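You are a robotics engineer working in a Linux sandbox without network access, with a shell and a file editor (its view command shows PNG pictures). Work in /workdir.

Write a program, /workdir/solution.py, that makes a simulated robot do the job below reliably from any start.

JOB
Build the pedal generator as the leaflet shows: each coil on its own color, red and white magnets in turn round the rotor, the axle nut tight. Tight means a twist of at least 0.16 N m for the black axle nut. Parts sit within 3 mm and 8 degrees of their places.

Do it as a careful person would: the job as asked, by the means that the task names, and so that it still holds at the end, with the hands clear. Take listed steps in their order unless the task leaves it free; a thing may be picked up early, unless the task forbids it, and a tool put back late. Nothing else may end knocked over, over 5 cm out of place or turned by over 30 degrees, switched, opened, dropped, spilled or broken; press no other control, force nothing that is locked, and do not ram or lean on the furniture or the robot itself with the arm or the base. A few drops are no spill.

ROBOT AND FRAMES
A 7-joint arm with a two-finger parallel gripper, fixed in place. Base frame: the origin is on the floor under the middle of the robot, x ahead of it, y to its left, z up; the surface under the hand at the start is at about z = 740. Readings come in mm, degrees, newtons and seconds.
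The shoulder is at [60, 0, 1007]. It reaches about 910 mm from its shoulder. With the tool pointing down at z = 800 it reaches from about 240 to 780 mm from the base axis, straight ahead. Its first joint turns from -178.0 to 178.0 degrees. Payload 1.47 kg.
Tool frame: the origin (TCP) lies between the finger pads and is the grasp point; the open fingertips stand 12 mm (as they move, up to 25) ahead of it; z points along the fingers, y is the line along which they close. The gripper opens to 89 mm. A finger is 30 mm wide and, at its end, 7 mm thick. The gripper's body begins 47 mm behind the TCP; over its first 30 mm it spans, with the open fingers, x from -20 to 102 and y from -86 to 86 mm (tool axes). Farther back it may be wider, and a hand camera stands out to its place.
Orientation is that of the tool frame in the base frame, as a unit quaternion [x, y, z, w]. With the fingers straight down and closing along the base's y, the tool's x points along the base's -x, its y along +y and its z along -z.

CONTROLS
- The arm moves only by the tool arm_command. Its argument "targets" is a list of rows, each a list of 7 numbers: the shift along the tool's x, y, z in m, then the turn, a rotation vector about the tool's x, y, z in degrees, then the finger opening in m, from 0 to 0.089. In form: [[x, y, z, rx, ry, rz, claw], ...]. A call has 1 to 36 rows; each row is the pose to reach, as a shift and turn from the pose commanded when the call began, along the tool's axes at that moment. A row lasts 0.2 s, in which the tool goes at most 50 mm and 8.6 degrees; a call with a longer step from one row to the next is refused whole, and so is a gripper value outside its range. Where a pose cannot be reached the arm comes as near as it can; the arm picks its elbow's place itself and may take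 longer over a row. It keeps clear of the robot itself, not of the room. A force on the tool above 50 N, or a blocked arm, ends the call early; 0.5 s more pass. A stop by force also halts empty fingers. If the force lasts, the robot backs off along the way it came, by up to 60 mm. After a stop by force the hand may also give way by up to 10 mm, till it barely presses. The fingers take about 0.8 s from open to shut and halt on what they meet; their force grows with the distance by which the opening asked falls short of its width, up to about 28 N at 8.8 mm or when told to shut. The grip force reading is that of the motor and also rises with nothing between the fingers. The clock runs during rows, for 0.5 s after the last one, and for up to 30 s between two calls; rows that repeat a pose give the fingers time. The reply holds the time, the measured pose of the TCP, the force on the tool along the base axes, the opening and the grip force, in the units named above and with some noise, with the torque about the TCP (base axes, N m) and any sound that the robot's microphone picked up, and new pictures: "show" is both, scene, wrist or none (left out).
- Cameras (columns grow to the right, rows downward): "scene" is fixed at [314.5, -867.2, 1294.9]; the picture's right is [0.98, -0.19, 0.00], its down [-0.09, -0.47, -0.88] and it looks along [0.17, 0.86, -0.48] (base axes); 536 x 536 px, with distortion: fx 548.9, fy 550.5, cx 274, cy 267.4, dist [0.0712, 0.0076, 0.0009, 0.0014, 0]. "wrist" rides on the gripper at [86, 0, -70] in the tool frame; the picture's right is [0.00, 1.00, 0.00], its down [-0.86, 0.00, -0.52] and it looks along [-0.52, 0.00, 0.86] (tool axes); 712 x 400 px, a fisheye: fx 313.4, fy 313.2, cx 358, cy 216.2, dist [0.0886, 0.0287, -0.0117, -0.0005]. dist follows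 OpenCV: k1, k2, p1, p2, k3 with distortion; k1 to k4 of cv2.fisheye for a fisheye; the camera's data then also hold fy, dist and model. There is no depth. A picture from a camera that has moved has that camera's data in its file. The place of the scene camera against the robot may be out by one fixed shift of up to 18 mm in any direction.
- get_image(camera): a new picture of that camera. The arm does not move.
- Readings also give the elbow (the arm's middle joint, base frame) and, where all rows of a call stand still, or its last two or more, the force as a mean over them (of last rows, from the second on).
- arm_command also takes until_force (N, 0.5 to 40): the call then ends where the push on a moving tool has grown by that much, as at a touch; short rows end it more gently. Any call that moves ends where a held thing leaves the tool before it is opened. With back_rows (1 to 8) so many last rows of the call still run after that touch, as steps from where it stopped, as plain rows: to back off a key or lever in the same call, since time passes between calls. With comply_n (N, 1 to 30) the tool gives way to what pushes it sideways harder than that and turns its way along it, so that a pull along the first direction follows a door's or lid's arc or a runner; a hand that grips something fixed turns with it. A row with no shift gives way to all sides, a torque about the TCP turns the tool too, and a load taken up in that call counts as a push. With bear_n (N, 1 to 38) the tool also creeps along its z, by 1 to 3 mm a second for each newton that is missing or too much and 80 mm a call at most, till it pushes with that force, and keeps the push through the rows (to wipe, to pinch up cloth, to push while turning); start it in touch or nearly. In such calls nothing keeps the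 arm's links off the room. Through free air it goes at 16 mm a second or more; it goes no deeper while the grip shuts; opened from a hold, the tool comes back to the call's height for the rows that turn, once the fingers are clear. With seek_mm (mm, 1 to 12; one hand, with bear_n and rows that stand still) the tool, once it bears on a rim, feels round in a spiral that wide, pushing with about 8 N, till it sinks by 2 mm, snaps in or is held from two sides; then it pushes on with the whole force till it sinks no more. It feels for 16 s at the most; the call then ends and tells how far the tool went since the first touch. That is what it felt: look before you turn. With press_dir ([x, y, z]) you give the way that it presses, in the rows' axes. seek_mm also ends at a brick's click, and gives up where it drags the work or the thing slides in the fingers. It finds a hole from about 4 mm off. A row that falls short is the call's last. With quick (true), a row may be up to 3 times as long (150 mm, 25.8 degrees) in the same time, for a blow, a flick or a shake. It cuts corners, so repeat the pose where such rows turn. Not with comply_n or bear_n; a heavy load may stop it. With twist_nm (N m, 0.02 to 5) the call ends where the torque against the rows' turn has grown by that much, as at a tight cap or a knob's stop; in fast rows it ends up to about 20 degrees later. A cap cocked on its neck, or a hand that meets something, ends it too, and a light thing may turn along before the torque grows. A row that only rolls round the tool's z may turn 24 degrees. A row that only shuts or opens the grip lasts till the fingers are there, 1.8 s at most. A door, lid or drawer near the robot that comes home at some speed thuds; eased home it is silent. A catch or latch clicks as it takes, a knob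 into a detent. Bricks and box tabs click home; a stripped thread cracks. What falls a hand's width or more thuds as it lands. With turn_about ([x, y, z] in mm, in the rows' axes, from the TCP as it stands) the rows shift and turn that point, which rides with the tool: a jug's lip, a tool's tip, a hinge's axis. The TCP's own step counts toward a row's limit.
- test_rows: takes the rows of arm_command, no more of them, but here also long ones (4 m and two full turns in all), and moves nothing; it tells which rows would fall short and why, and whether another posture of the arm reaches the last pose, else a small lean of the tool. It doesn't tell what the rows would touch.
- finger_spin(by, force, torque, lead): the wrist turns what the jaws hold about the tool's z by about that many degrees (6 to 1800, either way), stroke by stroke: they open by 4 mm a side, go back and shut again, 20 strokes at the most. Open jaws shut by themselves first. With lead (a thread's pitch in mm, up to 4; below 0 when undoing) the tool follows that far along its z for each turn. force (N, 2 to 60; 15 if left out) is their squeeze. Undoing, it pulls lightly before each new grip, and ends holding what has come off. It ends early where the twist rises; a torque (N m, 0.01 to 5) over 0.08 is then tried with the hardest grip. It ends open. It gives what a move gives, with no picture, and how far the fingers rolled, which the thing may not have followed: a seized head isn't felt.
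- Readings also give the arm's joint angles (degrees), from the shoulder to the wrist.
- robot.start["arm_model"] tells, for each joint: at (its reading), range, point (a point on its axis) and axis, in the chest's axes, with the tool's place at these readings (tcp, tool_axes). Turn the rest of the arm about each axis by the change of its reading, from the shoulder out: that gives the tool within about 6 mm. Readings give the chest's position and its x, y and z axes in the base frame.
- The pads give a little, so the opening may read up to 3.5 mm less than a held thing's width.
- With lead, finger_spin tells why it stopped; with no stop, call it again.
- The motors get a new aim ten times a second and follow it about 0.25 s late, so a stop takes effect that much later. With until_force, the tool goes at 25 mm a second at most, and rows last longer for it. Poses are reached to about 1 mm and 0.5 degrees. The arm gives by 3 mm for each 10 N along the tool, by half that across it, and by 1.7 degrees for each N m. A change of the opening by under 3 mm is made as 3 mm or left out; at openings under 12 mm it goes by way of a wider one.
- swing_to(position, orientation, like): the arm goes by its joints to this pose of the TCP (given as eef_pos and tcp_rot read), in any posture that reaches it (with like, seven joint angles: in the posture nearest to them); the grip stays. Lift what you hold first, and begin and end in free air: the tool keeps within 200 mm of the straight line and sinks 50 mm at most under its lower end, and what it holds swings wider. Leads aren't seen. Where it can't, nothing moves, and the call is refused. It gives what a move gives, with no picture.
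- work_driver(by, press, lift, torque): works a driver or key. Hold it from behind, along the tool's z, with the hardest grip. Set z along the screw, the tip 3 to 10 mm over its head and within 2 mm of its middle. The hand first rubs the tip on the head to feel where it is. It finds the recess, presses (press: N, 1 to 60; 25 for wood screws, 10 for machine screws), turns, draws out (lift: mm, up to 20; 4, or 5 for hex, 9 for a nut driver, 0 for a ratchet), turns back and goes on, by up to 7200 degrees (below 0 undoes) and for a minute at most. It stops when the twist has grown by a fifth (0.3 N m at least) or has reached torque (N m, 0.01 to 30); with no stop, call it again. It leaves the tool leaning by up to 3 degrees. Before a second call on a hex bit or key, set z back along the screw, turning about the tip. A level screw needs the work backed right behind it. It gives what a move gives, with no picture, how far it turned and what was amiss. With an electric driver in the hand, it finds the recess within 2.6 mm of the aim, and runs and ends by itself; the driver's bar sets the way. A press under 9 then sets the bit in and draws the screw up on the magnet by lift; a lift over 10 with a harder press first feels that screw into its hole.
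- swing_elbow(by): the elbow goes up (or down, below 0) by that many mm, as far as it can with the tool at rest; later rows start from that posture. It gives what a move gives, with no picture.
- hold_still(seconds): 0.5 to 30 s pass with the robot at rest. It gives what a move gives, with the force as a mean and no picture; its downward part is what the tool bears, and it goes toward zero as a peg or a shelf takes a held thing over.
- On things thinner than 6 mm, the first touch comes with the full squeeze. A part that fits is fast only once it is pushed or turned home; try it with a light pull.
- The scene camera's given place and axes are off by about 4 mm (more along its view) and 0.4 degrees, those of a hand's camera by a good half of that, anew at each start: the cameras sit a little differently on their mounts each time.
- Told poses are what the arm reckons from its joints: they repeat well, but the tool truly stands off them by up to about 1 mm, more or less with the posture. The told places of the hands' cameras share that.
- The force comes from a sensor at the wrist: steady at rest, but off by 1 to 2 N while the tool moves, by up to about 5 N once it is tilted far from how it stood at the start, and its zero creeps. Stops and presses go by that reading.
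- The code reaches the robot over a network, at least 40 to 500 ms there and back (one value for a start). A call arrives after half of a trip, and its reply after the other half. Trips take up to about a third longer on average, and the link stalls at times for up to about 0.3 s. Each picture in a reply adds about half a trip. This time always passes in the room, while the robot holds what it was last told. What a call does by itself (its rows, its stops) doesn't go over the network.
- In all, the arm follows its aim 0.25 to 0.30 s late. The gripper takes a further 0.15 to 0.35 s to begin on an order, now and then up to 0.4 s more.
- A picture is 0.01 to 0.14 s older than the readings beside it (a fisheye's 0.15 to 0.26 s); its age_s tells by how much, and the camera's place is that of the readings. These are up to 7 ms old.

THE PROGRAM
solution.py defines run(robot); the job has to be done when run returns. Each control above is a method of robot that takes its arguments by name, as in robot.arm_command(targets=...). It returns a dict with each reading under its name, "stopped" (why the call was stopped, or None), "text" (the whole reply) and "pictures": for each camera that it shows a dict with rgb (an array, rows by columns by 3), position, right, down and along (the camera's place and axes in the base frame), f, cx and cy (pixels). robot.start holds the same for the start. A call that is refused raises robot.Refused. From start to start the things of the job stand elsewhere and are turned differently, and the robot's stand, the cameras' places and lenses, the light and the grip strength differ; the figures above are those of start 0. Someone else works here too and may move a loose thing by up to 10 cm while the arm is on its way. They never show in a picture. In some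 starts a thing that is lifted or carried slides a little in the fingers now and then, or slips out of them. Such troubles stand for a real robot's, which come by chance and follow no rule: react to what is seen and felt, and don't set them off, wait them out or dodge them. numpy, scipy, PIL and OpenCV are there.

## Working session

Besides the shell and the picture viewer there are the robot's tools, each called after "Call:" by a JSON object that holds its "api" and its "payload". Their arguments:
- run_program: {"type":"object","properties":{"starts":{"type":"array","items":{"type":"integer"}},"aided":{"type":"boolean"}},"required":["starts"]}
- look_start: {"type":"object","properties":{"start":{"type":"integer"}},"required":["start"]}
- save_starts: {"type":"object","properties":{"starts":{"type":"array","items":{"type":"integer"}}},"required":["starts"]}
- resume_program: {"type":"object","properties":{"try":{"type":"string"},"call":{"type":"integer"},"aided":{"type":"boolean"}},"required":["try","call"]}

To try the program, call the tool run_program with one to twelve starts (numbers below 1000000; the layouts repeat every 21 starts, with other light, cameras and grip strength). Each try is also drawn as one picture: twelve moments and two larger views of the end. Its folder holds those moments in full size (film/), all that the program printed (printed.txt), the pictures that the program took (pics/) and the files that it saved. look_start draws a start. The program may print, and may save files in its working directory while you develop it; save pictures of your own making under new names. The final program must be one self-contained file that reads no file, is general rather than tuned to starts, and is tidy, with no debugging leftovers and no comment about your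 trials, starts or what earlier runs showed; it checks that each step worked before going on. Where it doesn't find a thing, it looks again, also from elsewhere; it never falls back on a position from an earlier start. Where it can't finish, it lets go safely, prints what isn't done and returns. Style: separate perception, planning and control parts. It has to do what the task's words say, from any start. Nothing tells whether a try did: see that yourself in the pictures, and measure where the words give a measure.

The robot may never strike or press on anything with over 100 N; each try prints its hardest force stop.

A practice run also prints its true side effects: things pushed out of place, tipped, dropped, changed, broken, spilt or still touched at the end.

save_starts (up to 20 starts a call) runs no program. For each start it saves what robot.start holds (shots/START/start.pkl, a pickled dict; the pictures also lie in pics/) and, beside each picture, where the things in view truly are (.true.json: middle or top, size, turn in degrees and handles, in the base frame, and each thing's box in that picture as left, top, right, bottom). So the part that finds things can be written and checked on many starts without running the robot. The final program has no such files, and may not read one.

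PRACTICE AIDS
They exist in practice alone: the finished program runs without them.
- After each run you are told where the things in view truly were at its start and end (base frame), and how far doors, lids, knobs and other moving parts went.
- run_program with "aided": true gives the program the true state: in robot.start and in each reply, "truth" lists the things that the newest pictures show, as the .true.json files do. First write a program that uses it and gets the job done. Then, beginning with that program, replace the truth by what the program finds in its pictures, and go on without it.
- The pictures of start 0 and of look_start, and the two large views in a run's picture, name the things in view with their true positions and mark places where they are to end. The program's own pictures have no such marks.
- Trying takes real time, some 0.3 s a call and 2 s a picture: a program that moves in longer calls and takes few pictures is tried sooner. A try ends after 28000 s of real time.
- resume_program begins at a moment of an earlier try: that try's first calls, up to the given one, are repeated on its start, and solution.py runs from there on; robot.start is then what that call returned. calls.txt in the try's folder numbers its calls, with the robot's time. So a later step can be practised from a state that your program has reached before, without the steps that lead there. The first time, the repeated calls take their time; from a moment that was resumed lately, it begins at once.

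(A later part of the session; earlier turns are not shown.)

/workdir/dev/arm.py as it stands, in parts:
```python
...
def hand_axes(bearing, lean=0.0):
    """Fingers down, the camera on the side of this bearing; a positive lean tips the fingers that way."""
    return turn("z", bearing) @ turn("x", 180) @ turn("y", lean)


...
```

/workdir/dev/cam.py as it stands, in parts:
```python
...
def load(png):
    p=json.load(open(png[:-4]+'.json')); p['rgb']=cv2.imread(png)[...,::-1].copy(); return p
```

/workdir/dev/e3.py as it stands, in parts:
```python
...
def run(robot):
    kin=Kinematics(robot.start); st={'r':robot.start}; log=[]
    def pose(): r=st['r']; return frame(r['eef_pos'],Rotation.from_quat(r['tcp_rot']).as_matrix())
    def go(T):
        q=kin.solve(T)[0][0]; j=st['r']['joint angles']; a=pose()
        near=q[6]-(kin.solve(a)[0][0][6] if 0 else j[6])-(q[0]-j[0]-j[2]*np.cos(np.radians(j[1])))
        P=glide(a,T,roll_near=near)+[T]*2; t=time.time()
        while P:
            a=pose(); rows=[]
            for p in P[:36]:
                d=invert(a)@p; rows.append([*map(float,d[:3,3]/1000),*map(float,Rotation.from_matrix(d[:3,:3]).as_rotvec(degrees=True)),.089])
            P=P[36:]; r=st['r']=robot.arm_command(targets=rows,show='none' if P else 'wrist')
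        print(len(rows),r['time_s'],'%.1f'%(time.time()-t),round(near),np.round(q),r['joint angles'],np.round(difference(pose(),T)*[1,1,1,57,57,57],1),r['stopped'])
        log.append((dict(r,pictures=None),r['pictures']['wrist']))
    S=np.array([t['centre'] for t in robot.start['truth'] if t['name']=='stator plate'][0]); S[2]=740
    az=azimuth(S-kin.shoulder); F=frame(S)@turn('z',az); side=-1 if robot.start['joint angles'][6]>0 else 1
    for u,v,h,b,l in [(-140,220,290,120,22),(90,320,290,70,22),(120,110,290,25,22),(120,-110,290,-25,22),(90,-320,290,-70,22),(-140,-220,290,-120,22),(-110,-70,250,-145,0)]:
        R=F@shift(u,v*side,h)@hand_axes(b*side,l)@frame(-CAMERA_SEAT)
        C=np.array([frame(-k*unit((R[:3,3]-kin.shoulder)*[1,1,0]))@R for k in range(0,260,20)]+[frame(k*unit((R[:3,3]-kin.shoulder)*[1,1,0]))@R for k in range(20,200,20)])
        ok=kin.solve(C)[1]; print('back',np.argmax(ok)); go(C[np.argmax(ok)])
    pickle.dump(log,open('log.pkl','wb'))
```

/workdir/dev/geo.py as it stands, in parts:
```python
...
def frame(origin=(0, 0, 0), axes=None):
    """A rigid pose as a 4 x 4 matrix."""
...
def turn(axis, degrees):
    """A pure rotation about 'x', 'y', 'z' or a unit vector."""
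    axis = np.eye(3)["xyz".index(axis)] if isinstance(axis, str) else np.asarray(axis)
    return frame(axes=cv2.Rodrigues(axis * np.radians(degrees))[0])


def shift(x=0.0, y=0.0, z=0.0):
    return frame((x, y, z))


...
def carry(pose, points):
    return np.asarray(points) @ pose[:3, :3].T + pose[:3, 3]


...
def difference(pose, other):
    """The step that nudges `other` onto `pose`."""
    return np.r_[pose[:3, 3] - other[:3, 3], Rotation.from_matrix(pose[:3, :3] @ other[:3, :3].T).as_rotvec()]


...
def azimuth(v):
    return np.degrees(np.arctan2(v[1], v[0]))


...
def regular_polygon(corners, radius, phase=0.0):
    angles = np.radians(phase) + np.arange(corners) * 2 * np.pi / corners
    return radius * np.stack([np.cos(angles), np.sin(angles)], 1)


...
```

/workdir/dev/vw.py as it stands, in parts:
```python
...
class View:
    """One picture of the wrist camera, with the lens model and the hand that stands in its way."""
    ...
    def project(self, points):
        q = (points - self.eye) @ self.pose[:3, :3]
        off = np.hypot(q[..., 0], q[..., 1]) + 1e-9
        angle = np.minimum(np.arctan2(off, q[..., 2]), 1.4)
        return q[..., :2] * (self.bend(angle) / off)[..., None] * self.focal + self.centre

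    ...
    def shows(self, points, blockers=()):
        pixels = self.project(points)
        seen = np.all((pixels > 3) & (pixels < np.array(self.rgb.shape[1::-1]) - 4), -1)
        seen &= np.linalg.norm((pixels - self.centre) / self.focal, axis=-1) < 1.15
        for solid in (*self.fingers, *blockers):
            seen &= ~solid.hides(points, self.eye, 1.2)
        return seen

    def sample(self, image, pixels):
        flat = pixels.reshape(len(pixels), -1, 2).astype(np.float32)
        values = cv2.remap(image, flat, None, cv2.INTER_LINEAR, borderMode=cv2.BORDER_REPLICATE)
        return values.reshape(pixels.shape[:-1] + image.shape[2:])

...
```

View /tmp/a.png

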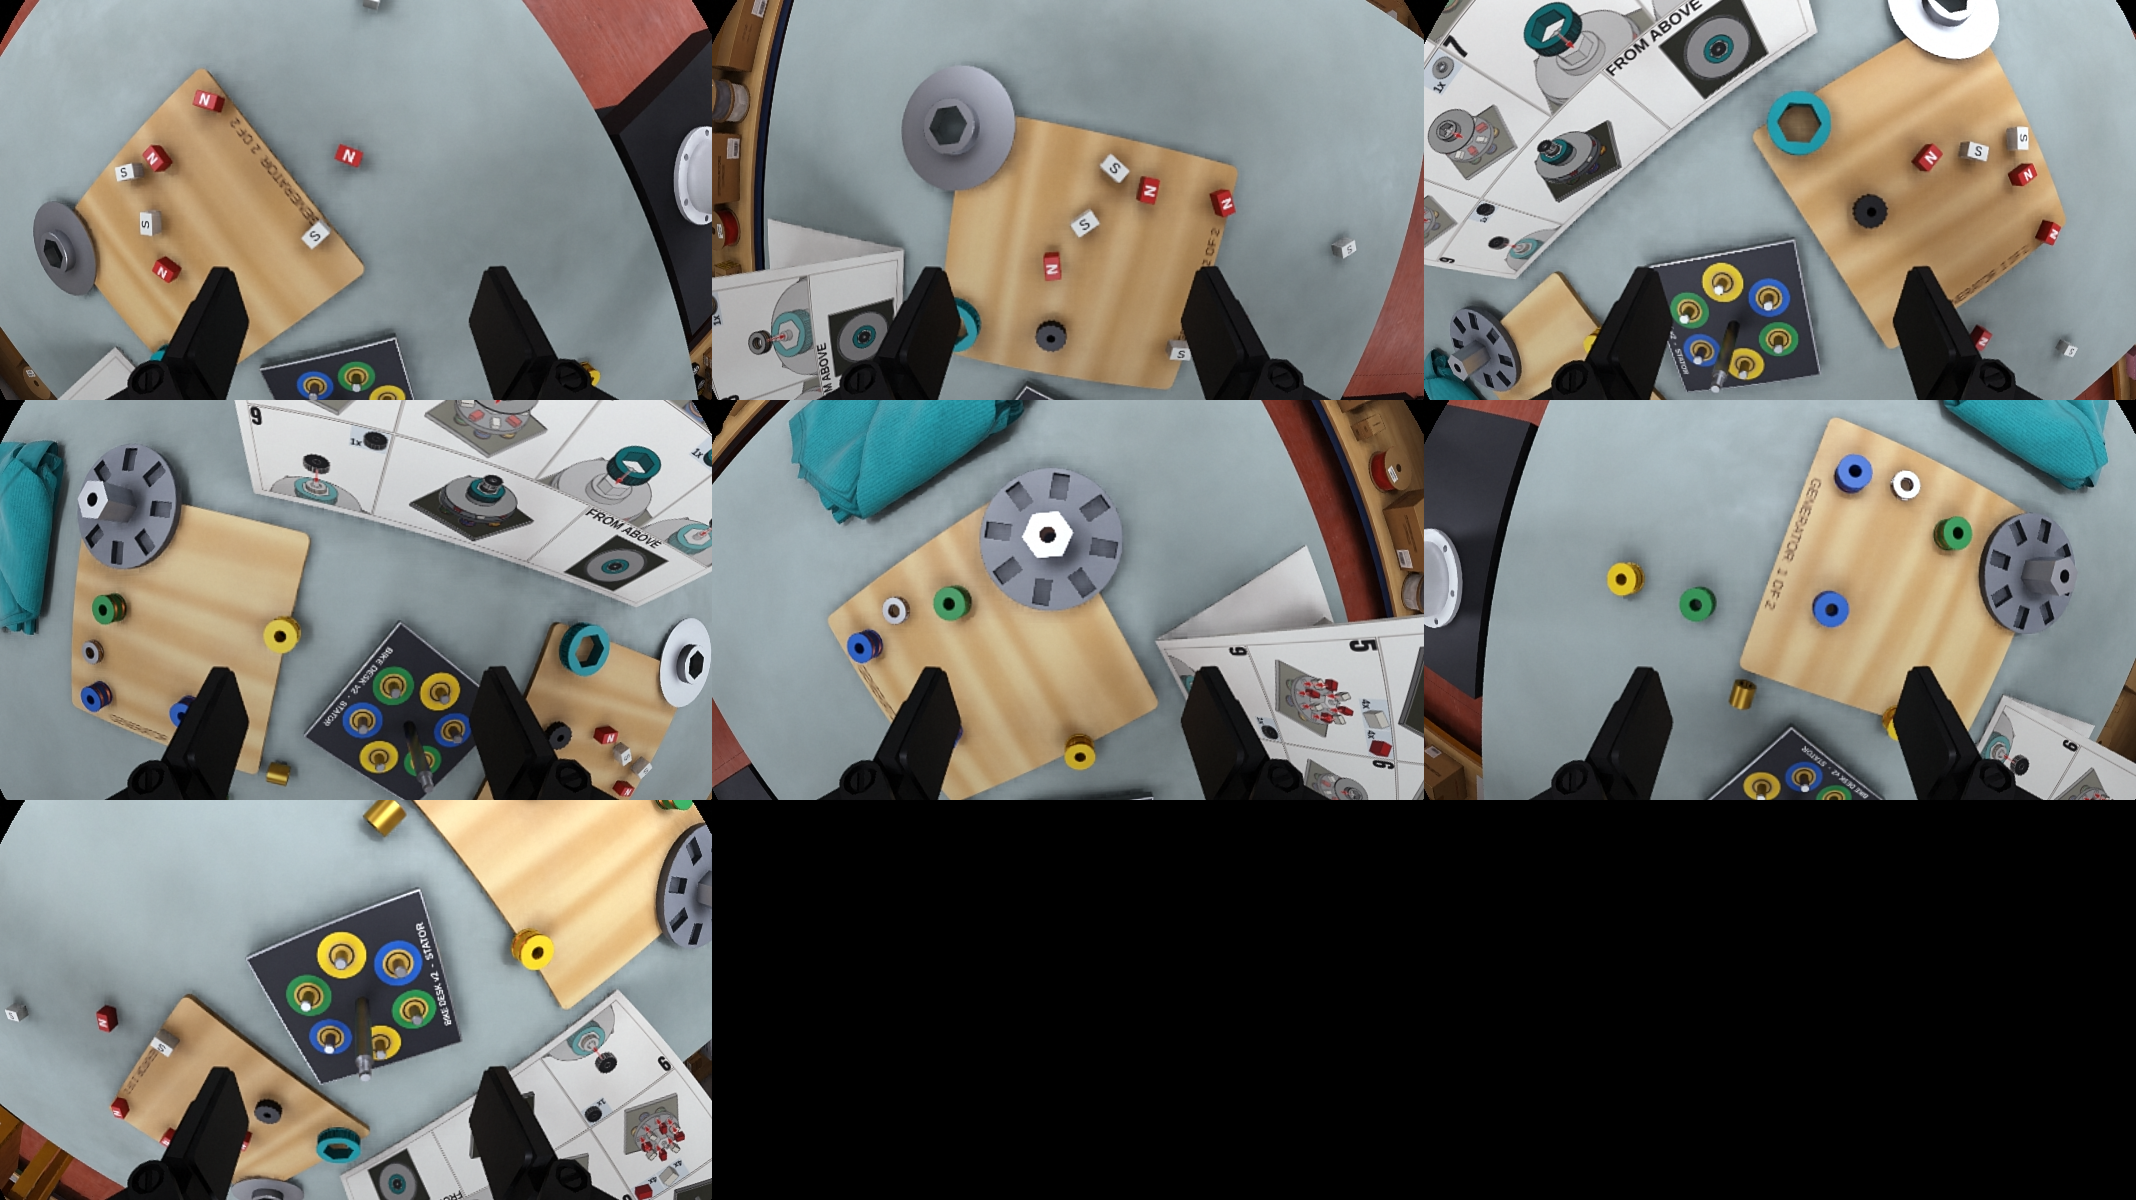

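```bash
cd /workdir/dev; python3 - <<'E'
s=open('e3.py').read()
s=s.replace("[(-140,220,290,120,22),(90,320,290,70,22),(120,110,290,25,22),(120,-110,290,-25,22),(90,-320,290,-70,22),(-140,-220,290,-120,22),(-110,-70,250,-145,0)]",
"[(-110,70,260,145,-5),(-150,240,290,115,24),(90,320,290,70,22),(100,90,280,25,12),(60,-60,270,-25,28),(90,-320,290,-70,22),(-150,-240,290,-115,24),(-110,-70,260,-145,-5)]")
s=s.replace("print('back',np.argmax(ok)); ","").replace("        print(len(rows)","        if np.abs(difference(pose(),T)[:3]).max()>2 or r['stopped']: print(len(rows)")
open('e3.py','w').write(s)
E
cat geo.py arm.py e3.py > ../solution.py
```

```text
(no output)
```

Call:
{"api": "run_program", "payload": {"starts": [22,23,24,25,26,27,29,30,31,32], "aided": true}}

```text
start 22: the program ran to its end; ended at 23 s after 8 calls; force stops 0; side effects: none; picture: runs/007_start22/film.png
truly, at the start (base frame, mm): stator plate middle [410.0, -415.0, 794.0], turned -139.0 degrees; yellow coil middle [462.0, -281.0, 758.0], turned -162.0 degrees; green coil middle [647.0, -208.0, 758.0], turned -135.0 degrees; blue coil middle [624.0, -471.0, 756.0], turned -119.0 degrees; yellow coil middle [442.0, -199.0, 750.0], turned -160.0 degrees; green coil middle [489.0, -173.0, 750.0], turned -52.0 degrees; blue coil middle [686.0, -96.0, 750.0], turned -88.0 degrees; brass axle sleeve middle [530.0, -372.0, 759.0], turned -21.0 degrees; magnet rotor middle [699.0, -343.0, 774.0], turned 138.0 degrees; north magnet middle [371.0, -546.0, 748.0], turned -63.0 degrees; south magnet middle [267.0, -466.0, 756.0], turned -104.0 degrees; north magnet middle [261.0, -583.0, 756.0], turned -162.0 degrees; south magnet middle [219.0, -633.0, 756.0], turned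 -45.0 degrees; north magnet middle [93.0, -536.0, 748.0], turned 122.0 degrees; south magnet middle [262.0, -517.0, 756.0], turned -135.0 degrees; north magnet middle [149.0, -621.0, 756.0], turned 48.0 degrees
truly, at the end (base frame, mm): stator plate middle [410.0, -415.0, 794.0], turned -139.0 degrees; yellow coil middle [462.0, -281.0, 758.0], turned -162.0 degrees; green coil middle [647.0, -208.0, 758.0], turned -135.0 degrees; blue coil middle [624.0, -471.0, 756.0], turned -119.0 degrees; yellow coil middle [442.0, -199.0, 750.0], turned -160.0 degrees; green coil middle [489.0, -173.0, 750.0], turned -52.0 degrees; blue coil middle [686.0, -96.0, 750.0], turned -88.0 degrees; brass axle sleeve middle [530.0, -372.0, 759.0], turned -21.0 degrees; magnet rotor middle [699.0, -343.0, 774.0], turned 138.0 degrees; north magnet middle [371.0, -546.0, 748.0], turned -63.0 degrees; south magnet middle [267.0, -466.0, 756.0], turned -104.0 degrees; north magnet middle [261.0, -583.0, 756.0], turned -162.0 degrees; south magnet middle [219.0, -633.0, 756.0], turned -45.0 degrees; north magnet middle [93.0, -536.0, 748.0], turned 122.0 degrees; south magnet middle [262.0, -517.0, 756.0], turned -135.0 degrees; north magnet middle [149.0, -621.0, 756.0], turned 48.0 degrees

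start 23: the program ran to its end; ended at 18 s after 8 calls; force stops 0; side effects: none; picture: runs/007_start23/film.png
truly, at the start (base frame, mm): stator plate middle [382.0, -392.0, 794.0], turned 53.0 degrees; yellow coil middle [615.0, -239.0, 758.0], turned 152.0 degrees; green coil middle [654.0, -457.0, 755.0], turned -32.0 degrees; blue coil middle [637.0, -189.0, 758.0], turned 61.0 degrees; yellow coil middle [542.0, -244.0, 758.0], turned 32.0 degrees; green coil middle [388.0, -155.0, 750.0], turned -111.0 degrees; blue coil middle [672.0, -124.0, 750.0], turned -158.0 degrees; brass axle sleeve middle [504.0, -342.0, 759.0], turned 129.0 degrees; magnet rotor middle [726.0, -312.0, 774.0], turned 123.0 degrees; north magnet middle [310.0, -542.0, 756.0], turned 172.0 degrees; south magnet middle [263.0, -449.0, 748.0], turned -124.0 degrees; north magnet middle [306.0, -612.0, 756.0], turned 130.0 degrees; south magnet middle [219.0, -633.0, 756.0], turned -45.0 degrees; north magnet middle [114.0, -462.0, 748.0], turned -159.0 degrees; south magnet middle [171.0, -429.0, 748.0], turned -160.0 degrees; north magnet middle [199.0, -589.0, 756.0], turned -156.0 degrees
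truly, at the end (base frame, mm): stator plate middle [340.0, -350.0, 794.0], turned 53.0 degrees; yellow coil middle [615.0, -239.0, 758.0], turned 152.0 degrees; green coil middle [654.0, -457.0, 755.0], turned -32.0 degrees; blue coil middle [637.0, -189.0, 758.0], turned 61.0 degrees; yellow coil middle [542.0, -244.0, 758.0], turned 32.0 degrees; green coil middle [388.0, -155.0, 750.0], turned -111.0 degrees; blue coil middle [672.0, -124.0, 750.0], turned -158.0 degrees; brass axle sleeve middle [504.0, -342.0, 759.0], turned 129.0 degrees; magnet rotor middle [726.0, -312.0, 774.0], turned 123.0 degrees; north magnet middle [310.0, -542.0, 756.0], turned 172.0 degrees; south magnet middle [263.0, -449.0, 748.0], turned -124.0 degrees; north magnet middle [306.0, -612.0, 756.0], turned 130.0 degrees; south magnet middle [219.0, -633.0, 756.0], turned -45.0 degrees; north magnet middle [114.0, -462.0, 748.0], turned -159.0 degrees; south magnet middle [171.0, -429.0, 748.0], turned -160.0 degrees; north magnet middle [199.0, -589.0, 756.0], turned -156.0 degrees

start 24: the program ran to its end; ended at 21 s after 8 calls; force stops 0; side effects: none; picture: runs/007_start24/film.png
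truly, at the start (base frame, mm): stator plate middle [524.0, -1.0, 794.0], turned 99.0 degrees; yellow coil middle [637.0, 155.0, 758.0], turned 109.0 degrees; green coil middle [539.0, 368.0, 755.0], turned -85.0 degrees; blue coil middle [555.0, 160.0, 758.0], turned -90.0 degrees; yellow coil middle [503.0, 233.0, 758.0], turned 82.0 degrees; green coil middle [397.0, 167.0, 750.0], turned 128.0 degrees; blue coil middle [501.0, 310.0, 758.0], turned -90.0 degrees; brass axle sleeve middle [690.0, 160.0, 759.0], turned -90.0 degrees; magnet rotor middle [706.0, 292.0, 774.0], turned 178.0 degrees; north magnet middle [681.0, -145.0, 756.0], turned 129.0 degrees; south magnet middle [553.0, -237.0, 756.0], turned -90.0 degrees; north magnet middle [553.0, -349.0, 756.0], turned -90.0 degrees; south magnet middle [471.0, -122.0, 747.0], turned -2.0 degrees; north magnet middle [299.0, -258.0, 748.0], turned -138.0 degrees; south magnet middle [397.0, -213.0, 748.0], turned 178.0 degrees; north magnet middle [400.0, -270.0, 748.0], turned 175.0 degrees
truly, at the end (base frame, mm): stator plate middle [524.0, -1.0, 794.0], turned 99.0 degrees; yellow coil middle [637.0, 155.0, 758.0], turned 109.0 degrees; green coil middle [539.0, 368.0, 755.0], turned -85.0 degrees; blue coil middle [555.0, 160.0, 758.0], turned -90.0 degrees; yellow coil middle [503.0, 233.0, 758.0], turned 82.0 degrees; green coil middle [397.0, 167.0, 750.0], turned 128.0 degrees; blue coil middle [501.0, 310.0, 758.0], turned -90.0 degrees; brass axle sleeve middle [690.0, 160.0, 759.0], turned -90.0 degrees; magnet rotor middle [706.0, 292.0, 774.0], turned 178.0 degrees; north magnet middle [681.0, -145.0, 756.0], turned 129.0 degrees; south magnet middle [553.0, -237.0, 756.0], turned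 -90.0 degrees; north magnet middle [553.0, -349.0, 756.0], turned -90.0 degrees; south magnet middle [471.0, -122.0, 747.0], turned -2.0 degrees; north magnet middle [299.0, -258.0, 748.0], turned -138.0 degrees; south magnet middle [397.0, -213.0, 748.0], turned 178.0 degrees; north magnet middle [400.0, -270.0, 748.0], turned 175.0 degrees

start 25: the program ran to its end; ended at 20 s after 8 calls; force stops 0; side effects: none; picture: runs/007_start25/film.png
truly, at the start (base frame, mm): stator plate middle [618.0, -173.0, 794.0], turned -88.0 degrees; yellow coil middle [566.0, -48.0, 755.0], turned 119.0 degrees; green coil middle [600.0, 73.0, 758.0], turned 173.0 degrees; blue coil middle [756.0, 30.0, 758.0], turned 87.0 degrees; yellow coil middle [448.0, 5.0, 750.0], turned -85.0 degrees; green coil middle [551.0, 85.0, 758.0], turned -90.0 degrees; blue coil middle [548.0, 205.0, 758.0], turned -74.0 degrees; brass axle sleeve middle [764.0, -31.0, 759.0], turned 140.0 degrees; magnet rotor middle [764.0, 135.0, 774.0], turned -7.0 degrees; north magnet middle [652.0, -297.0, 756.0], turned 83.0 degrees; south magnet middle [544.0, -281.0, 751.0], turned -112.0 degrees; north magnet middle [616.0, -542.0, 756.0], turned 143.0 degrees; south magnet middle [649.0, -384.0, 756.0], turned 168.0 degrees; north magnet middle [465.0, -427.0, 748.0], turned -129.0 degrees; south magnet middle [558.0, -338.0, 756.0], turned -87.0 degrees; north magnet middle [396.0, -471.0, 748.0], turned -164.0 degrees
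truly, at the end (base frame, mm): stator plate middle [618.0, -173.0, 794.0], turned -88.0 degrees; yellow coil middle [566.0, -48.0, 755.0], turned 119.0 degrees; green coil middle [600.0, 73.0, 758.0], turned 173.0 degrees; blue coil middle [756.0, 30.0, 758.0], turned 87.0 degrees; yellow coil middle [448.0, 5.0, 750.0], turned -85.0 degrees; green coil middle [551.0, 85.0, 758.0], turned -90.0 degrees; blue coil middle [548.0, 205.0, 758.0], turned -74.0 degrees; brass axle sleeve middle [764.0, -31.0, 759.0], turned 140.0 degrees; magnet rotor middle [764.0, 135.0, 774.0], turned -7.0 degrees; north magnet middle [652.0, -297.0, 756.0], turned 83.0 degrees; south magnet middle [544.0, -281.0, 751.0], turned -112.0 degrees; north magnet middle [616.0, -542.0, 756.0], turned 143.0 degrees; south magnet middle [649.0, -384.0, 756.0], turned 168.0 degrees; north magnet middle [465.0, -427.0, 748.0], turned -129.0 degrees; south magnet middle [558.0, -338.0, 756.0], turned -87.0 degrees; north magnet middle [396.0, -471.0, 748.0], turned -164.0 degrees

start 26: the program ran to its end; ended at 19 s after 8 calls; force stops 0; side effects: none; picture: runs/007_start26/film.png
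truly, at the start (base frame, mm): stator plate middle [502.0, -115.0, 794.0], turned -83.0 degrees; yellow coil middle [555.0, 135.0, 758.0], turned -90.0 degrees; green coil middle [723.0, 2.0, 755.0], turned -64.0 degrees; blue coil middle [469.0, 0.0, 755.0], turned 161.0 degrees; yellow coil middle [356.0, 62.0, 750.0], turned 85.0 degrees; green coil middle [475.0, 89.0, 758.0], turned -161.0 degrees; blue coil middle [501.0, 253.0, 758.0], turned 58.0 degrees; brass axle sleeve middle [619.0, 11.0, 759.0], turned 97.0 degrees; magnet rotor middle [655.0, 187.0, 774.0], turned -78.0 degrees; north magnet middle [712.0, -230.0, 748.0], turned -170.0 degrees; south magnet middle [569.0, -278.0, 756.0], turned -47.0 degrees; north magnet middle [553.0, -449.0, 756.0], turned -90.0 degrees; south magnet middle [485.0, -226.0, 748.0], turned -39.0 degrees; north magnet middle [471.0, -448.0, 756.0], turned 170.0 degrees; south magnet middle [424.0, -296.0, 748.0], turned 165.0 degrees; north magnet middle [422.0, -377.0, 748.0], turned 130.0 degrees
truly, at the end (base frame, mm): stator plate middle [502.0, -115.0, 794.0], turned -83.0 degrees; yellow coil middle [555.0, 135.0, 758.0], turned -90.0 degrees; green coil middle [723.0, 2.0, 755.0], turned -64.0 degrees; blue coil middle [469.0, 0.0, 755.0], turned 161.0 degrees; yellow coil middle [356.0, 62.0, 750.0], turned 85.0 degrees; green coil middle [475.0, 89.0, 758.0], turned -161.0 degrees; blue coil middle [501.0, 253.0, 758.0], turned 58.0 degrees; brass axle sleeve middle [619.0, 11.0, 759.0], turned 97.0 degrees; magnet rotor middle [655.0, 187.0, 774.0], turned -78.0 degrees; north magnet middle [712.0, -230.0, 748.0], turned -170.0 degrees; south magnet middle [569.0, -278.0, 756.0], turned -47.0 degrees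; north magnet middle [553.0, -449.0, 756.0], turned -90.0 degrees; south magnet middle [485.0, -226.0, 748.0], turned -39.0 degrees; north magnet middle [471.0, -448.0, 756.0], turned 170.0 degrees; south magnet middle [424.0, -296.0, 748.0], turned 165.0 degrees; north magnet middle [422.0, -377.0, 748.0], turned 130.0 degrees

start 27: the program ran to its end; ended at 20 s after 8 calls; force stops 0; side effects: none; picture: runs/007_start27/film.png
truly, at the start (base frame, mm): stator plate middle [550.0, -165.0, 794.0], turned -90.0 degrees; yellow coil middle [585.0, -51.0, 755.0], turned 145.0 degrees; green coil middle [681.0, -35.0, 758.0], turned 97.0 degrees; blue coil middle [551.0, 85.0, 758.0], turned 13.0 degrees; yellow coil middle [434.0, -10.0, 750.0], turned 68.0 degrees; green coil middle [454.0, 76.0, 755.0], turned -124.0 degrees; blue coil middle [499.0, 218.0, 755.0], turned 83.0 degrees; brass axle sleeve middle [746.0, 11.0, 751.0], turned 89.0 degrees; magnet rotor middle [695.0, 139.0, 774.0], turned -74.0 degrees; north magnet middle [609.0, -343.0, 756.0], turned -142.0 degrees; south magnet middle [534.0, -555.0, 748.0], turned 95.0 degrees; north magnet middle [553.0, -499.0, 756.0], turned -90.0 degrees; south magnet middle [513.0, -336.0, 756.0], turned 107.0 degrees; north magnet middle [401.0, -386.0, 748.0], turned -175.0 degrees; south magnet middle [478.0, -322.0, 756.0], turned 59.0 degrees; north magnet middle [466.0, -374.0, 756.0], turned -49.0 degrees
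truly, at the end (base frame, mm): stator plate middle [550.0, -165.0, 794.0], turned -90.0 degrees; yellow coil middle [585.0, -51.0, 755.0], turned 145.0 degrees; green coil middle [681.0, -35.0, 758.0], turned 97.0 degrees; blue coil middle [551.0, 85.0, 758.0], turned 13.0 degrees; yellow coil middle [434.0, -10.0, 750.0], turned 68.0 degrees; green coil middle [454.0, 76.0, 755.0], turned -124.0 degrees; blue coil middle [499.0, 218.0, 755.0], turned 83.0 degrees; brass axle sleeve middle [746.0, 11.0, 751.0], turned 89.0 degrees; magnet rotor middle [695.0, 139.0, 774.0], turned -74.0 degrees; north magnet middle [609.0, -343.0, 756.0], turned -142.0 degrees; south magnet middle [534.0, -555.0, 748.0], turned 95.0 degrees; north magnet middle [553.0, -499.0, 756.0], turned -90.0 degrees; south magnet middle [513.0, -336.0, 756.0], turned 107.0 degrees; north magnet middle [401.0, -386.0, 748.0], turned -175.0 degrees; south magnet middle [478.0, -322.0, 756.0], turned 59.0 degrees; north magnet middle [466.0, -374.0, 756.0], turned -49.0 degrees

start 29: the program ran to its end; ended at 19 s after 8 calls; force stops 0; side effects: none; picture: runs/007_start29/film.png
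truly, at the start (base frame, mm): stator plate middle [494.0, -120.0, 794.0], turned -40.0 degrees; yellow coil middle [555.0, 135.0, 758.0], turned -90.0 degrees; green coil middle [568.0, 250.0, 758.0], turned 26.0 degrees; blue coil middle [596.0, 81.0, 758.0], turned 177.0 degrees; yellow coil middle [404.0, 133.0, 750.0], turned 155.0 degrees; green coil middle [501.0, 135.0, 758.0], turned -90.0 degrees; blue coil middle [507.0, 222.0, 758.0], turned 21.0 degrees; brass axle sleeve middle [749.0, 61.0, 751.0], turned 85.0 degrees; magnet rotor middle [713.0, 192.0, 774.0], turned -176.0 degrees; north magnet middle [480.0, -265.0, 756.0], turned -51.0 degrees; south magnet middle [516.0, -282.0, 756.0], turned -94.0 degrees; north magnet middle [545.0, -509.0, 751.0], turned 132.0 degrees; south magnet middle [568.0, -358.0, 756.0], turned 79.0 degrees; north magnet middle [386.0, -363.0, 748.0], turned -67.0 degrees; south magnet middle [366.0, -278.0, 748.0], turned -144.0 degrees; north magnet middle [469.0, -344.0, 756.0], turned -63.0 degrees
truly, at the end (base frame, mm): stator plate middle [494.0, -120.0, 794.0], turned -40.0 degrees; yellow coil middle [555.0, 135.0, 758.0], turned -90.0 degrees; green coil middle [568.0, 250.0, 758.0], turned 26.0 degrees; blue coil middle [596.0, 81.0, 758.0], turned 177.0 degrees; yellow coil middle [404.0, 133.0, 750.0], turned 155.0 degrees; green coil middle [501.0, 135.0, 758.0], turned -90.0 degrees; blue coil middle [507.0, 222.0, 758.0], turned 21.0 degrees; brass axle sleeve middle [749.0, 61.0, 751.0], turned 85.0 degrees; magnet rotor middle [713.0, 192.0, 774.0], turned -176.0 degrees; north magnet middle [480.0, -265.0, 756.0], turned -51.0 degrees; south magnet middle [516.0, -282.0, 756.0], turned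 -94.0 degrees; north magnet middle [545.0, -509.0, 751.0], turned 132.0 degrees; south magnet middle [568.0, -358.0, 756.0], turned 79.0 degrees; north magnet middle [386.0, -363.0, 748.0], turned -67.0 degrees; south magnet middle [366.0, -278.0, 748.0], turned -144.0 degrees; north magnet middle [469.0, -344.0, 756.0], turned -63.0 degrees

start 30: the program ran to its end; ended at 20 s after 8 calls; force stops 0; side effects: none; picture: runs/007_start30/film.png
truly, at the start (base frame, mm): stator plate middle [532.0, -47.0, 794.0], turned -94.0 degrees; yellow coil middle [698.0, 130.0, 758.0], turned -35.0 degrees; green coil middle [550.0, 231.0, 758.0], turned -10.0 degrees; blue coil middle [731.0, 49.0, 754.0], turned 127.0 degrees; yellow coil middle [454.0, 113.0, 755.0], turned 119.0 degrees; green coil middle [453.0, 173.0, 754.0], turned -79.0 degrees; blue coil middle [501.0, 260.0, 758.0], turned -90.0 degrees; brass axle sleeve middle [582.0, 309.0, 759.0], turned -61.0 degrees; magnet rotor middle [723.0, 254.0, 774.0], turned 46.0 degrees; north magnet middle [566.0, -172.0, 748.0], turned 139.0 degrees; south magnet middle [561.0, -332.0, 756.0], turned 109.0 degrees; north magnet middle [543.0, -455.0, 747.0], turned 151.0 degrees; south magnet middle [551.0, -245.0, 756.0], turned -177.0 degrees; north magnet middle [479.0, -293.0, 756.0], turned 135.0 degrees; south magnet middle [501.0, -231.0, 756.0], turned -90.0 degrees; north magnet middle [392.0, -297.0, 748.0], turned -62.0 degrees
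truly, at the end (base frame, mm): stator plate middle [532.0, -47.0, 794.0], turned -94.0 degrees; yellow coil middle [698.0, 130.0, 758.0], turned -35.0 degrees; green coil middle [550.0, 231.0, 758.0], turned -10.0 degrees; blue coil middle [731.0, 49.0, 754.0], turned 127.0 degrees; yellow coil middle [454.0, 113.0, 755.0], turned 119.0 degrees; green coil middle [453.0, 173.0, 754.0], turned -79.0 degrees; blue coil middle [501.0, 260.0, 758.0], turned -90.0 degrees; brass axle sleeve middle [582.0, 309.0, 759.0], turned -61.0 degrees; magnet rotor middle [723.0, 254.0, 774.0], turned 46.0 degrees; north magnet middle [566.0, -172.0, 748.0], turned 139.0 degrees; south magnet middle [561.0, -332.0, 756.0], turned 109.0 degrees; north magnet middle [543.0, -455.0, 747.0], turned 151.0 degrees; south magnet middle [551.0, -245.0, 756.0], turned -177.0 degrees; north magnet middle [479.0, -293.0, 756.0], turned 135.0 degrees; south magnet middle [501.0, -231.0, 756.0], turned -90.0 degrees; north magnet middle [392.0, -297.0, 748.0], turned -62.0 degrees

start 31: the program ran to its end; ended at 19 s after 8 calls; force stops 0; side effects: none; picture: runs/007_start31/film.png
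truly, at the start (base frame, mm): stator plate middle [542.0, -73.0, 794.0], turned -88.0 degrees; yellow coil middle [555.0, 185.0, 758.0], turned -90.0 degrees; green coil middle [656.0, 142.0, 758.0], turned 2.0 degrees; blue coil middle [630.0, 273.0, 758.0], turned 43.0 degrees; yellow coil middle [371.0, 129.0, 750.0], turned -163.0 degrees; green coil middle [426.0, 140.0, 750.0], turned -7.0 degrees; blue coil middle [501.0, 260.0, 758.0], turned -90.0 degrees; brass axle sleeve middle [452.0, 50.0, 751.0], turned -86.0 degrees; magnet rotor middle [741.0, 273.0, 772.0], turned -96.0 degrees; north magnet middle [566.0, -225.0, 756.0], turned -143.0 degrees; south magnet middle [627.0, -212.0, 756.0], turned -158.0 degrees; north magnet middle [706.0, -268.0, 756.0], turned 169.0 degrees; south magnet middle [493.0, -204.0, 753.0], turned -47.0 degrees; north magnet middle [508.0, -357.0, 756.0], turned 80.0 degrees; south magnet middle [364.0, -237.0, 748.0], turned -22.0 degrees; north magnet middle [351.0, -358.0, 748.0], turned -126.0 degrees
truly, at the end (base frame, mm): stator plate middle [542.0, -73.0, 794.0], turned -88.0 degrees; yellow coil middle [555.0, 185.0, 758.0], turned -90.0 degrees; green coil middle [656.0, 142.0, 758.0], turned 2.0 degrees; blue coil middle [630.0, 273.0, 758.0], turned 43.0 degrees; yellow coil middle [371.0, 129.0, 750.0], turned -163.0 degrees; green coil middle [426.0, 140.0, 750.0], turned -7.0 degrees; blue coil middle [501.0, 260.0, 758.0], turned -90.0 degrees; brass axle sleeve middle [452.0, 50.0, 751.0], turned -86.0 degrees; magnet rotor middle [741.0, 273.0, 772.0], turned -96.0 degrees; north magnet middle [566.0, -225.0, 756.0], turned -143.0 degrees; south magnet middle [627.0, -212.0, 756.0], turned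 -158.0 degrees; north magnet middle [706.0, -268.0, 756.0], turned 169.0 degrees; south magnet middle [493.0, -204.0, 753.0], turned -47.0 degrees; north magnet middle [508.0, -357.0, 756.0], turned 80.0 degrees; south magnet middle [364.0, -237.0, 748.0], turned -22.0 degrees; north magnet middle [351.0, -358.0, 748.0], turned -126.0 degrees

start 32: the program ran to its end; ended at 24 s after 8 calls; force stops 0; side effects: none; picture: runs/007_start32/film.png
truly, at the start (base frame, mm): stator plate middle [653.0, -66.0, 794.0], turned -90.0 degrees; yellow coil middle [727.0, 54.0, 756.0], turned 144.0 degrees; green coil middle [543.0, 62.0, 758.0], turned -102.0 degrees; blue coil middle [619.0, 75.0, 758.0], turned -10.0 degrees; yellow coil middle [479.0, 117.0, 750.0], turned -23.0 degrees; green coil middle [359.0, 141.0, 750.0], turned -3.0 degrees; blue coil middle [551.0, 260.0, 758.0], turned -90.0 degrees; brass axle sleeve middle [740.0, 110.0, 759.0], turned -90.0 degrees; magnet rotor middle [792.0, 263.0, 772.0], turned -80.0 degrees; north magnet middle [618.0, -455.0, 753.0], turned -77.0 degrees; south magnet middle [639.0, -301.0, 756.0], turned -4.0 degrees; north magnet middle [613.0, -405.0, 756.0], turned -89.0 degrees; south magnet middle [653.0, -174.0, 748.0], turned -125.0 degrees; north magnet middle [588.0, -359.0, 756.0], turned -176.0 degrees; south magnet middle [505.0, -223.0, 748.0], turned -46.0 degrees; north magnet middle [459.0, -396.0, 748.0], turned 50.0 degrees
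truly, at the end (base frame, mm): stator plate middle [653.0, -66.0, 794.0], turned -90.0 degrees; yellow coil middle [727.0, 54.0, 756.0], turned 144.0 degrees; green coil middle [543.0, 62.0, 758.0], turned -102.0 degrees; blue coil middle [619.0, 75.0, 758.0], turned -10.0 degrees; yellow coil middle [479.0, 117.0, 750.0], turned -23.0 degrees; green coil middle [359.0, 141.0, 750.0], turned -3.0 degrees; blue coil middle [551.0, 260.0, 758.0], turned -90.0 degrees; brass axle sleeve middle [740.0, 110.0, 759.0], turned -90.0 degrees; magnet rotor middle [792.0, 263.0, 772.0], turned -80.0 degrees; north magnet middle [618.0, -455.0, 753.0], turned -77.0 degrees; south magnet middle [639.0, -301.0, 756.0], turned -4.0 degrees; north magnet middle [613.0, -405.0, 756.0], turned -89.0 degrees; south magnet middle [653.0, -174.0, 748.0], turned -125.0 degrees; north magnet middle [588.0, -359.0, 756.0], turned -176.0 degrees; south magnet middle [505.0, -223.0, 748.0], turned -46.0 degrees; north magnet middle [459.0, -396.0, 748.0], turned 50.0 degrees
```

```bash
cd /workdir/dev
cat > data.py <<'E'
import pickle,glob,sys,time
for f in ('geo','shp','vw'): exec(open(f'/workdir/dev/{f}.py').read())
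np.set_printoptions(suppress=True,precision=2,linewidth=170)
def toolpose(r): return frame(r['eef_pos'],Rotation.from_quat(r['tcp_rot']).as_matrix())
RUNS={int(p.split('start')[1].split('/')[0]):p for p in sorted(glob.glob('/workdir/runs/00[67]_*/log.pkl'))}
def survey(s):
    L=pickle.load(open(RUNS[s],'rb')); T={}
    for r,p in L:
        for t in r['truth']: T[(t['name'],tuple(t['centre']))]=t
    return [View(p,toolpose(r),r['gripper_width']) for r,p in L],list(T.values())
E
cat > t1.py <<'E'
from data import *
out=[]
for s in (7,12,23,25,26,27,30,32):
    vs,T=survey(s); S=np.array(T[0]['centre']); az=azimuth(S-[60,0,0])
    u,v=np.meshgrid(np.arange(400,-360,-2.),np.arange(600,-600,-2.),indexing='ij'); P=carry(shift(*S[:2],744)@turn('z',az),np.stack([u,v,0*u],-1))
    st=[]
    for w in vs:
        im=w.sample(w.image,w.project(P)); ok=w.shows(P); 
        sat=(im.max(-1)-im.min(-1))/(im.max(-1)+1); m=ok&(sat<.3)&(im.max(-1)>60)&(u<180)&(np.abs(v)<450); t=np.median(im[m],0); print(t,end=' ')
        im=im/t*[150,165,160]; im[~ok]=np.nan; st.append(im)
    print(); out.append(np.nan_to_num(np.nanmedian(st,0)).clip(0,255).astype('u1'))
cv2.imwrite('/tmp/a.png',np.vstack([np.hstack(out[i:i+3]) for i in (0,3)]+[np.hstack(out[6:]+[out[0]*0])])[...,::-1])
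E
python3 -W ignore t1.py | cut -c1-150
```

```text
[136.48 148.31 151.63] [132.29 143.13 146.34] [141.49 153.16 155.81] [131.83 143.37 146.36] [143.89 156.06 159.49] [141.85 154.03 156.23] [152.14 164.
[151.22 160.64 144.47] [148.57 157.54 142.43] [141.57 150.17 135.51] [140.76 149.49 132.87] [133.18 141.34 125.1 ] [131.43 139.73 124.23] [149.27 158.
[135.24 146.19 142.11] [137.47 148.46 144.03] [143.9  155.01 150.48] [150.44 161.97 157.29] [141.84 152.91 147.98] [144.71 156.45 152.  ] [152.53 164.
[166.62 176.92 172.55] [163.94 174.43 170.24] [180.02 190.81 184.64] [180.66 191.93 187.23] [183.88 195.15 190.39] [201.9  213.37 208.57] [176.42 187.
[155.4  168.09 157.09] [151.79 163.14 152.46] [153.77 165.16 154.38] [154.66 166.32 155.63] [157.78 170.14 159.59] [149.15 161.26 151.24] [149.26 161.
[144.02 155.79 151.67] [145.96 158.85 154.86] [134.61 145.97 141.96] [141.84 154.4  150.4 ] [151.23 163.75 159.49] [150.26 162.64 158.17] [149.95 162.
[166.97 179.06 174.37] [162.01 174.6  170.51] [158.98 171.23 167.4 ] [175.64 189.01 184.41] [171.69 183.73 179.18] [170.43 182.33 177.93] [180.98 193.
[143.41 149.7  141.81] [137.87 144.31 135.49] [148.13 154.8  145.55] [151.04 157.75 149.05] [155.54 162.34 153.69] [153.22 159.64 151.8 ] [155.17 162.
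```

View /tmp/a.png

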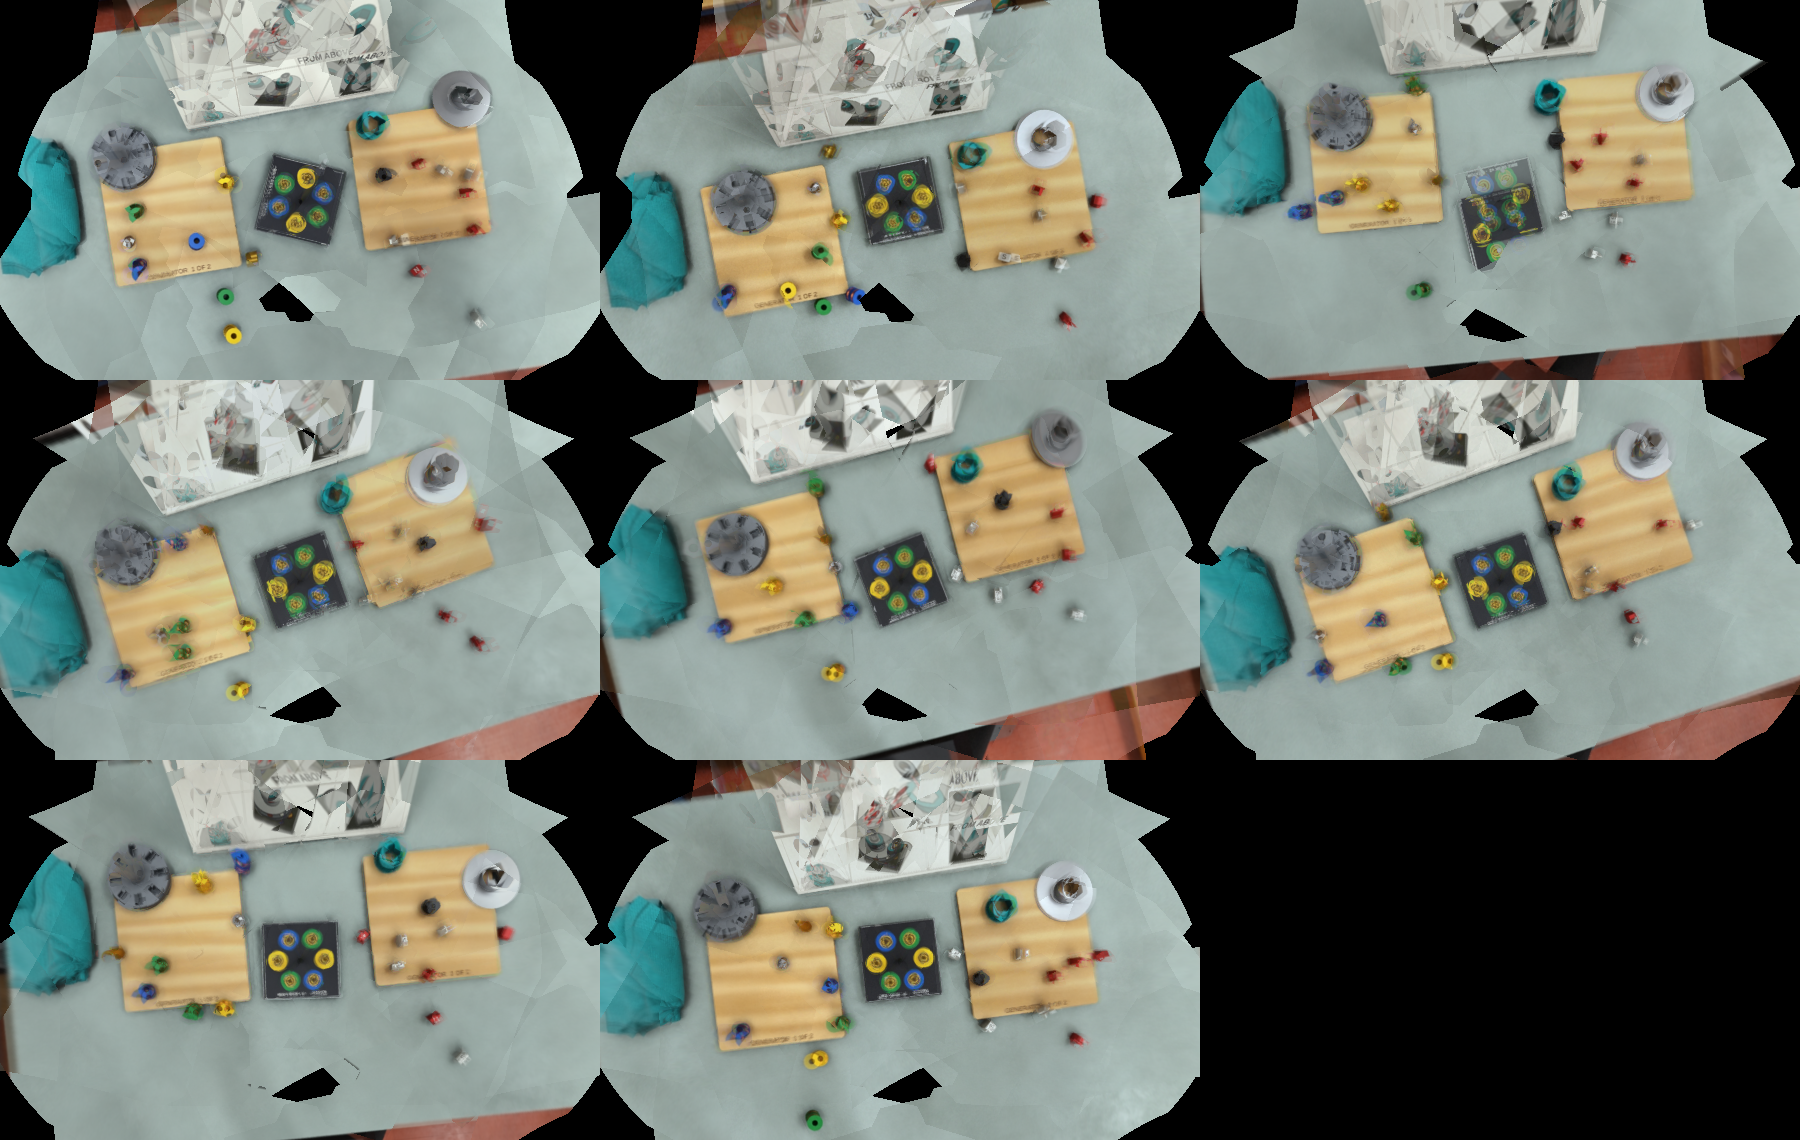

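```bash
cd /workdir/dev; cat > t2.py <<'E'
from data import *
cols={}
crops=[]
for s in RUNS:
    vs,T=survey(s)
    for w in vs:
        im=w.image; sat=(im.max(-1)-im.min(-1))/(im.max(-1)+1); m=(sat<.25)&(im[...,1]>70)&(im[...,1]>1.025*(im[...,0]+im[...,2])/2)
        t=np.median(im[m],0); n=im/t*[.56,.61,.59]; hsv=cv2.cvtColor(n.astype('f4'),cv2.COLOR_RGB2HSV)
        for th in T[1:]:
            c=np.array(th['centre'],float)
            if w.shows(c[None]+[[0,0,0],[12,0,0],[-12,0,0],[0,12,0],[0,-12,0]]).all() and np.linalg.norm(w.eye-c)<380:
                r=4.5 if 'magnet' in th['name'] else 9
                if 'rotor' in th['name']: r=30; c[2]-=15
                P=c+np.c_[regular_polygon(12,r),np.zeros(12)]
                cols.setdefault(th['name'],[]).append(w.sample(hsv,w.project(P)))
                if th['tilt']>60 and 'magnet' in th['name']: crops.append(cv2.resize(cv2.getRectSubPix(w.rgb,(44,44),tuple(w.project(c))),(176,176),interpolation=cv2.INTER_CUBIC))
        a=hsv[::7,::7].reshape(-1,3); cols.setdefault('wood',[]).append(a[(a[:,0]>20)&(a[:,0]<60)&(a[:,1]>.25)&(a[:,2]>.5)])
for k,v in cols.items():
    v=np.vstack(v); v[:,0]=np.where(v[:,0]>330,v[:,0]-360,v[:,0]); print(k.ljust(18),*[np.percentile(v[:,i],[3,20,50,80,97]) for i in range(3)])
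crops+=[crops[0]*0]*(-len(crops)%8)
cv2.imwrite('/tmp/a.png',np.vstack([np.hstack(crops[i:i+8]) for i in range(0,len(crops),8)])[...,::-1])
E
python3 t2.py
```

```text
north magnet       [ -5.05   1.09   2.09   4.99 179.82] [0.1  0.26 0.59 0.75 0.88] [0.34 0.52 0.7  0.8  0.88]
south magnet       [ 33.08  58.82 107.65 152.57 187.13] [0.02 0.02 0.03 0.07 0.26] [0.36 0.55 0.72 0.83 0.88]
wood               [33.96 36.02 37.57 40.49 47.46] [0.33 0.38 0.43 0.48 0.69] [0.56 0.69 0.75 0.79 0.85]
brass axle sleeve  [24.01 33.31 39.83 44.93 60.53] [0.19 0.55 0.74 0.87 0.98] [0.08 0.33 0.48 0.65 0.9 ]
yellow coil        [32.89 42.07 49.24 51.85 54.19] [0.68 0.76 0.8  0.86 0.99] [0.24 0.61 0.81 0.86 0.91]
magnet rotor       [105.01 206.31 211.19 215.35 221.01] [0.02 0.07 0.08 0.09 0.12] [0.23 0.39 0.46 0.53 0.81]
blue coil          [217.   218.24 219.51 226.26 300.86] [0.32 0.58 0.69 0.77 0.94] [0.13 0.4  0.67 0.74 0.79]
green coil         [ 37.3  119.46 134.68 136.52 137.69] [0.49 0.55 0.6  0.67 0.9 ] [0.1  0.32 0.5  0.56 0.61]
stator plate       [ 39.34  44.15 144.9  214.06 242.14] [0.07 0.09 0.26 0.49 0.77] [0.15 0.19 0.32 0.58 0.62]
```

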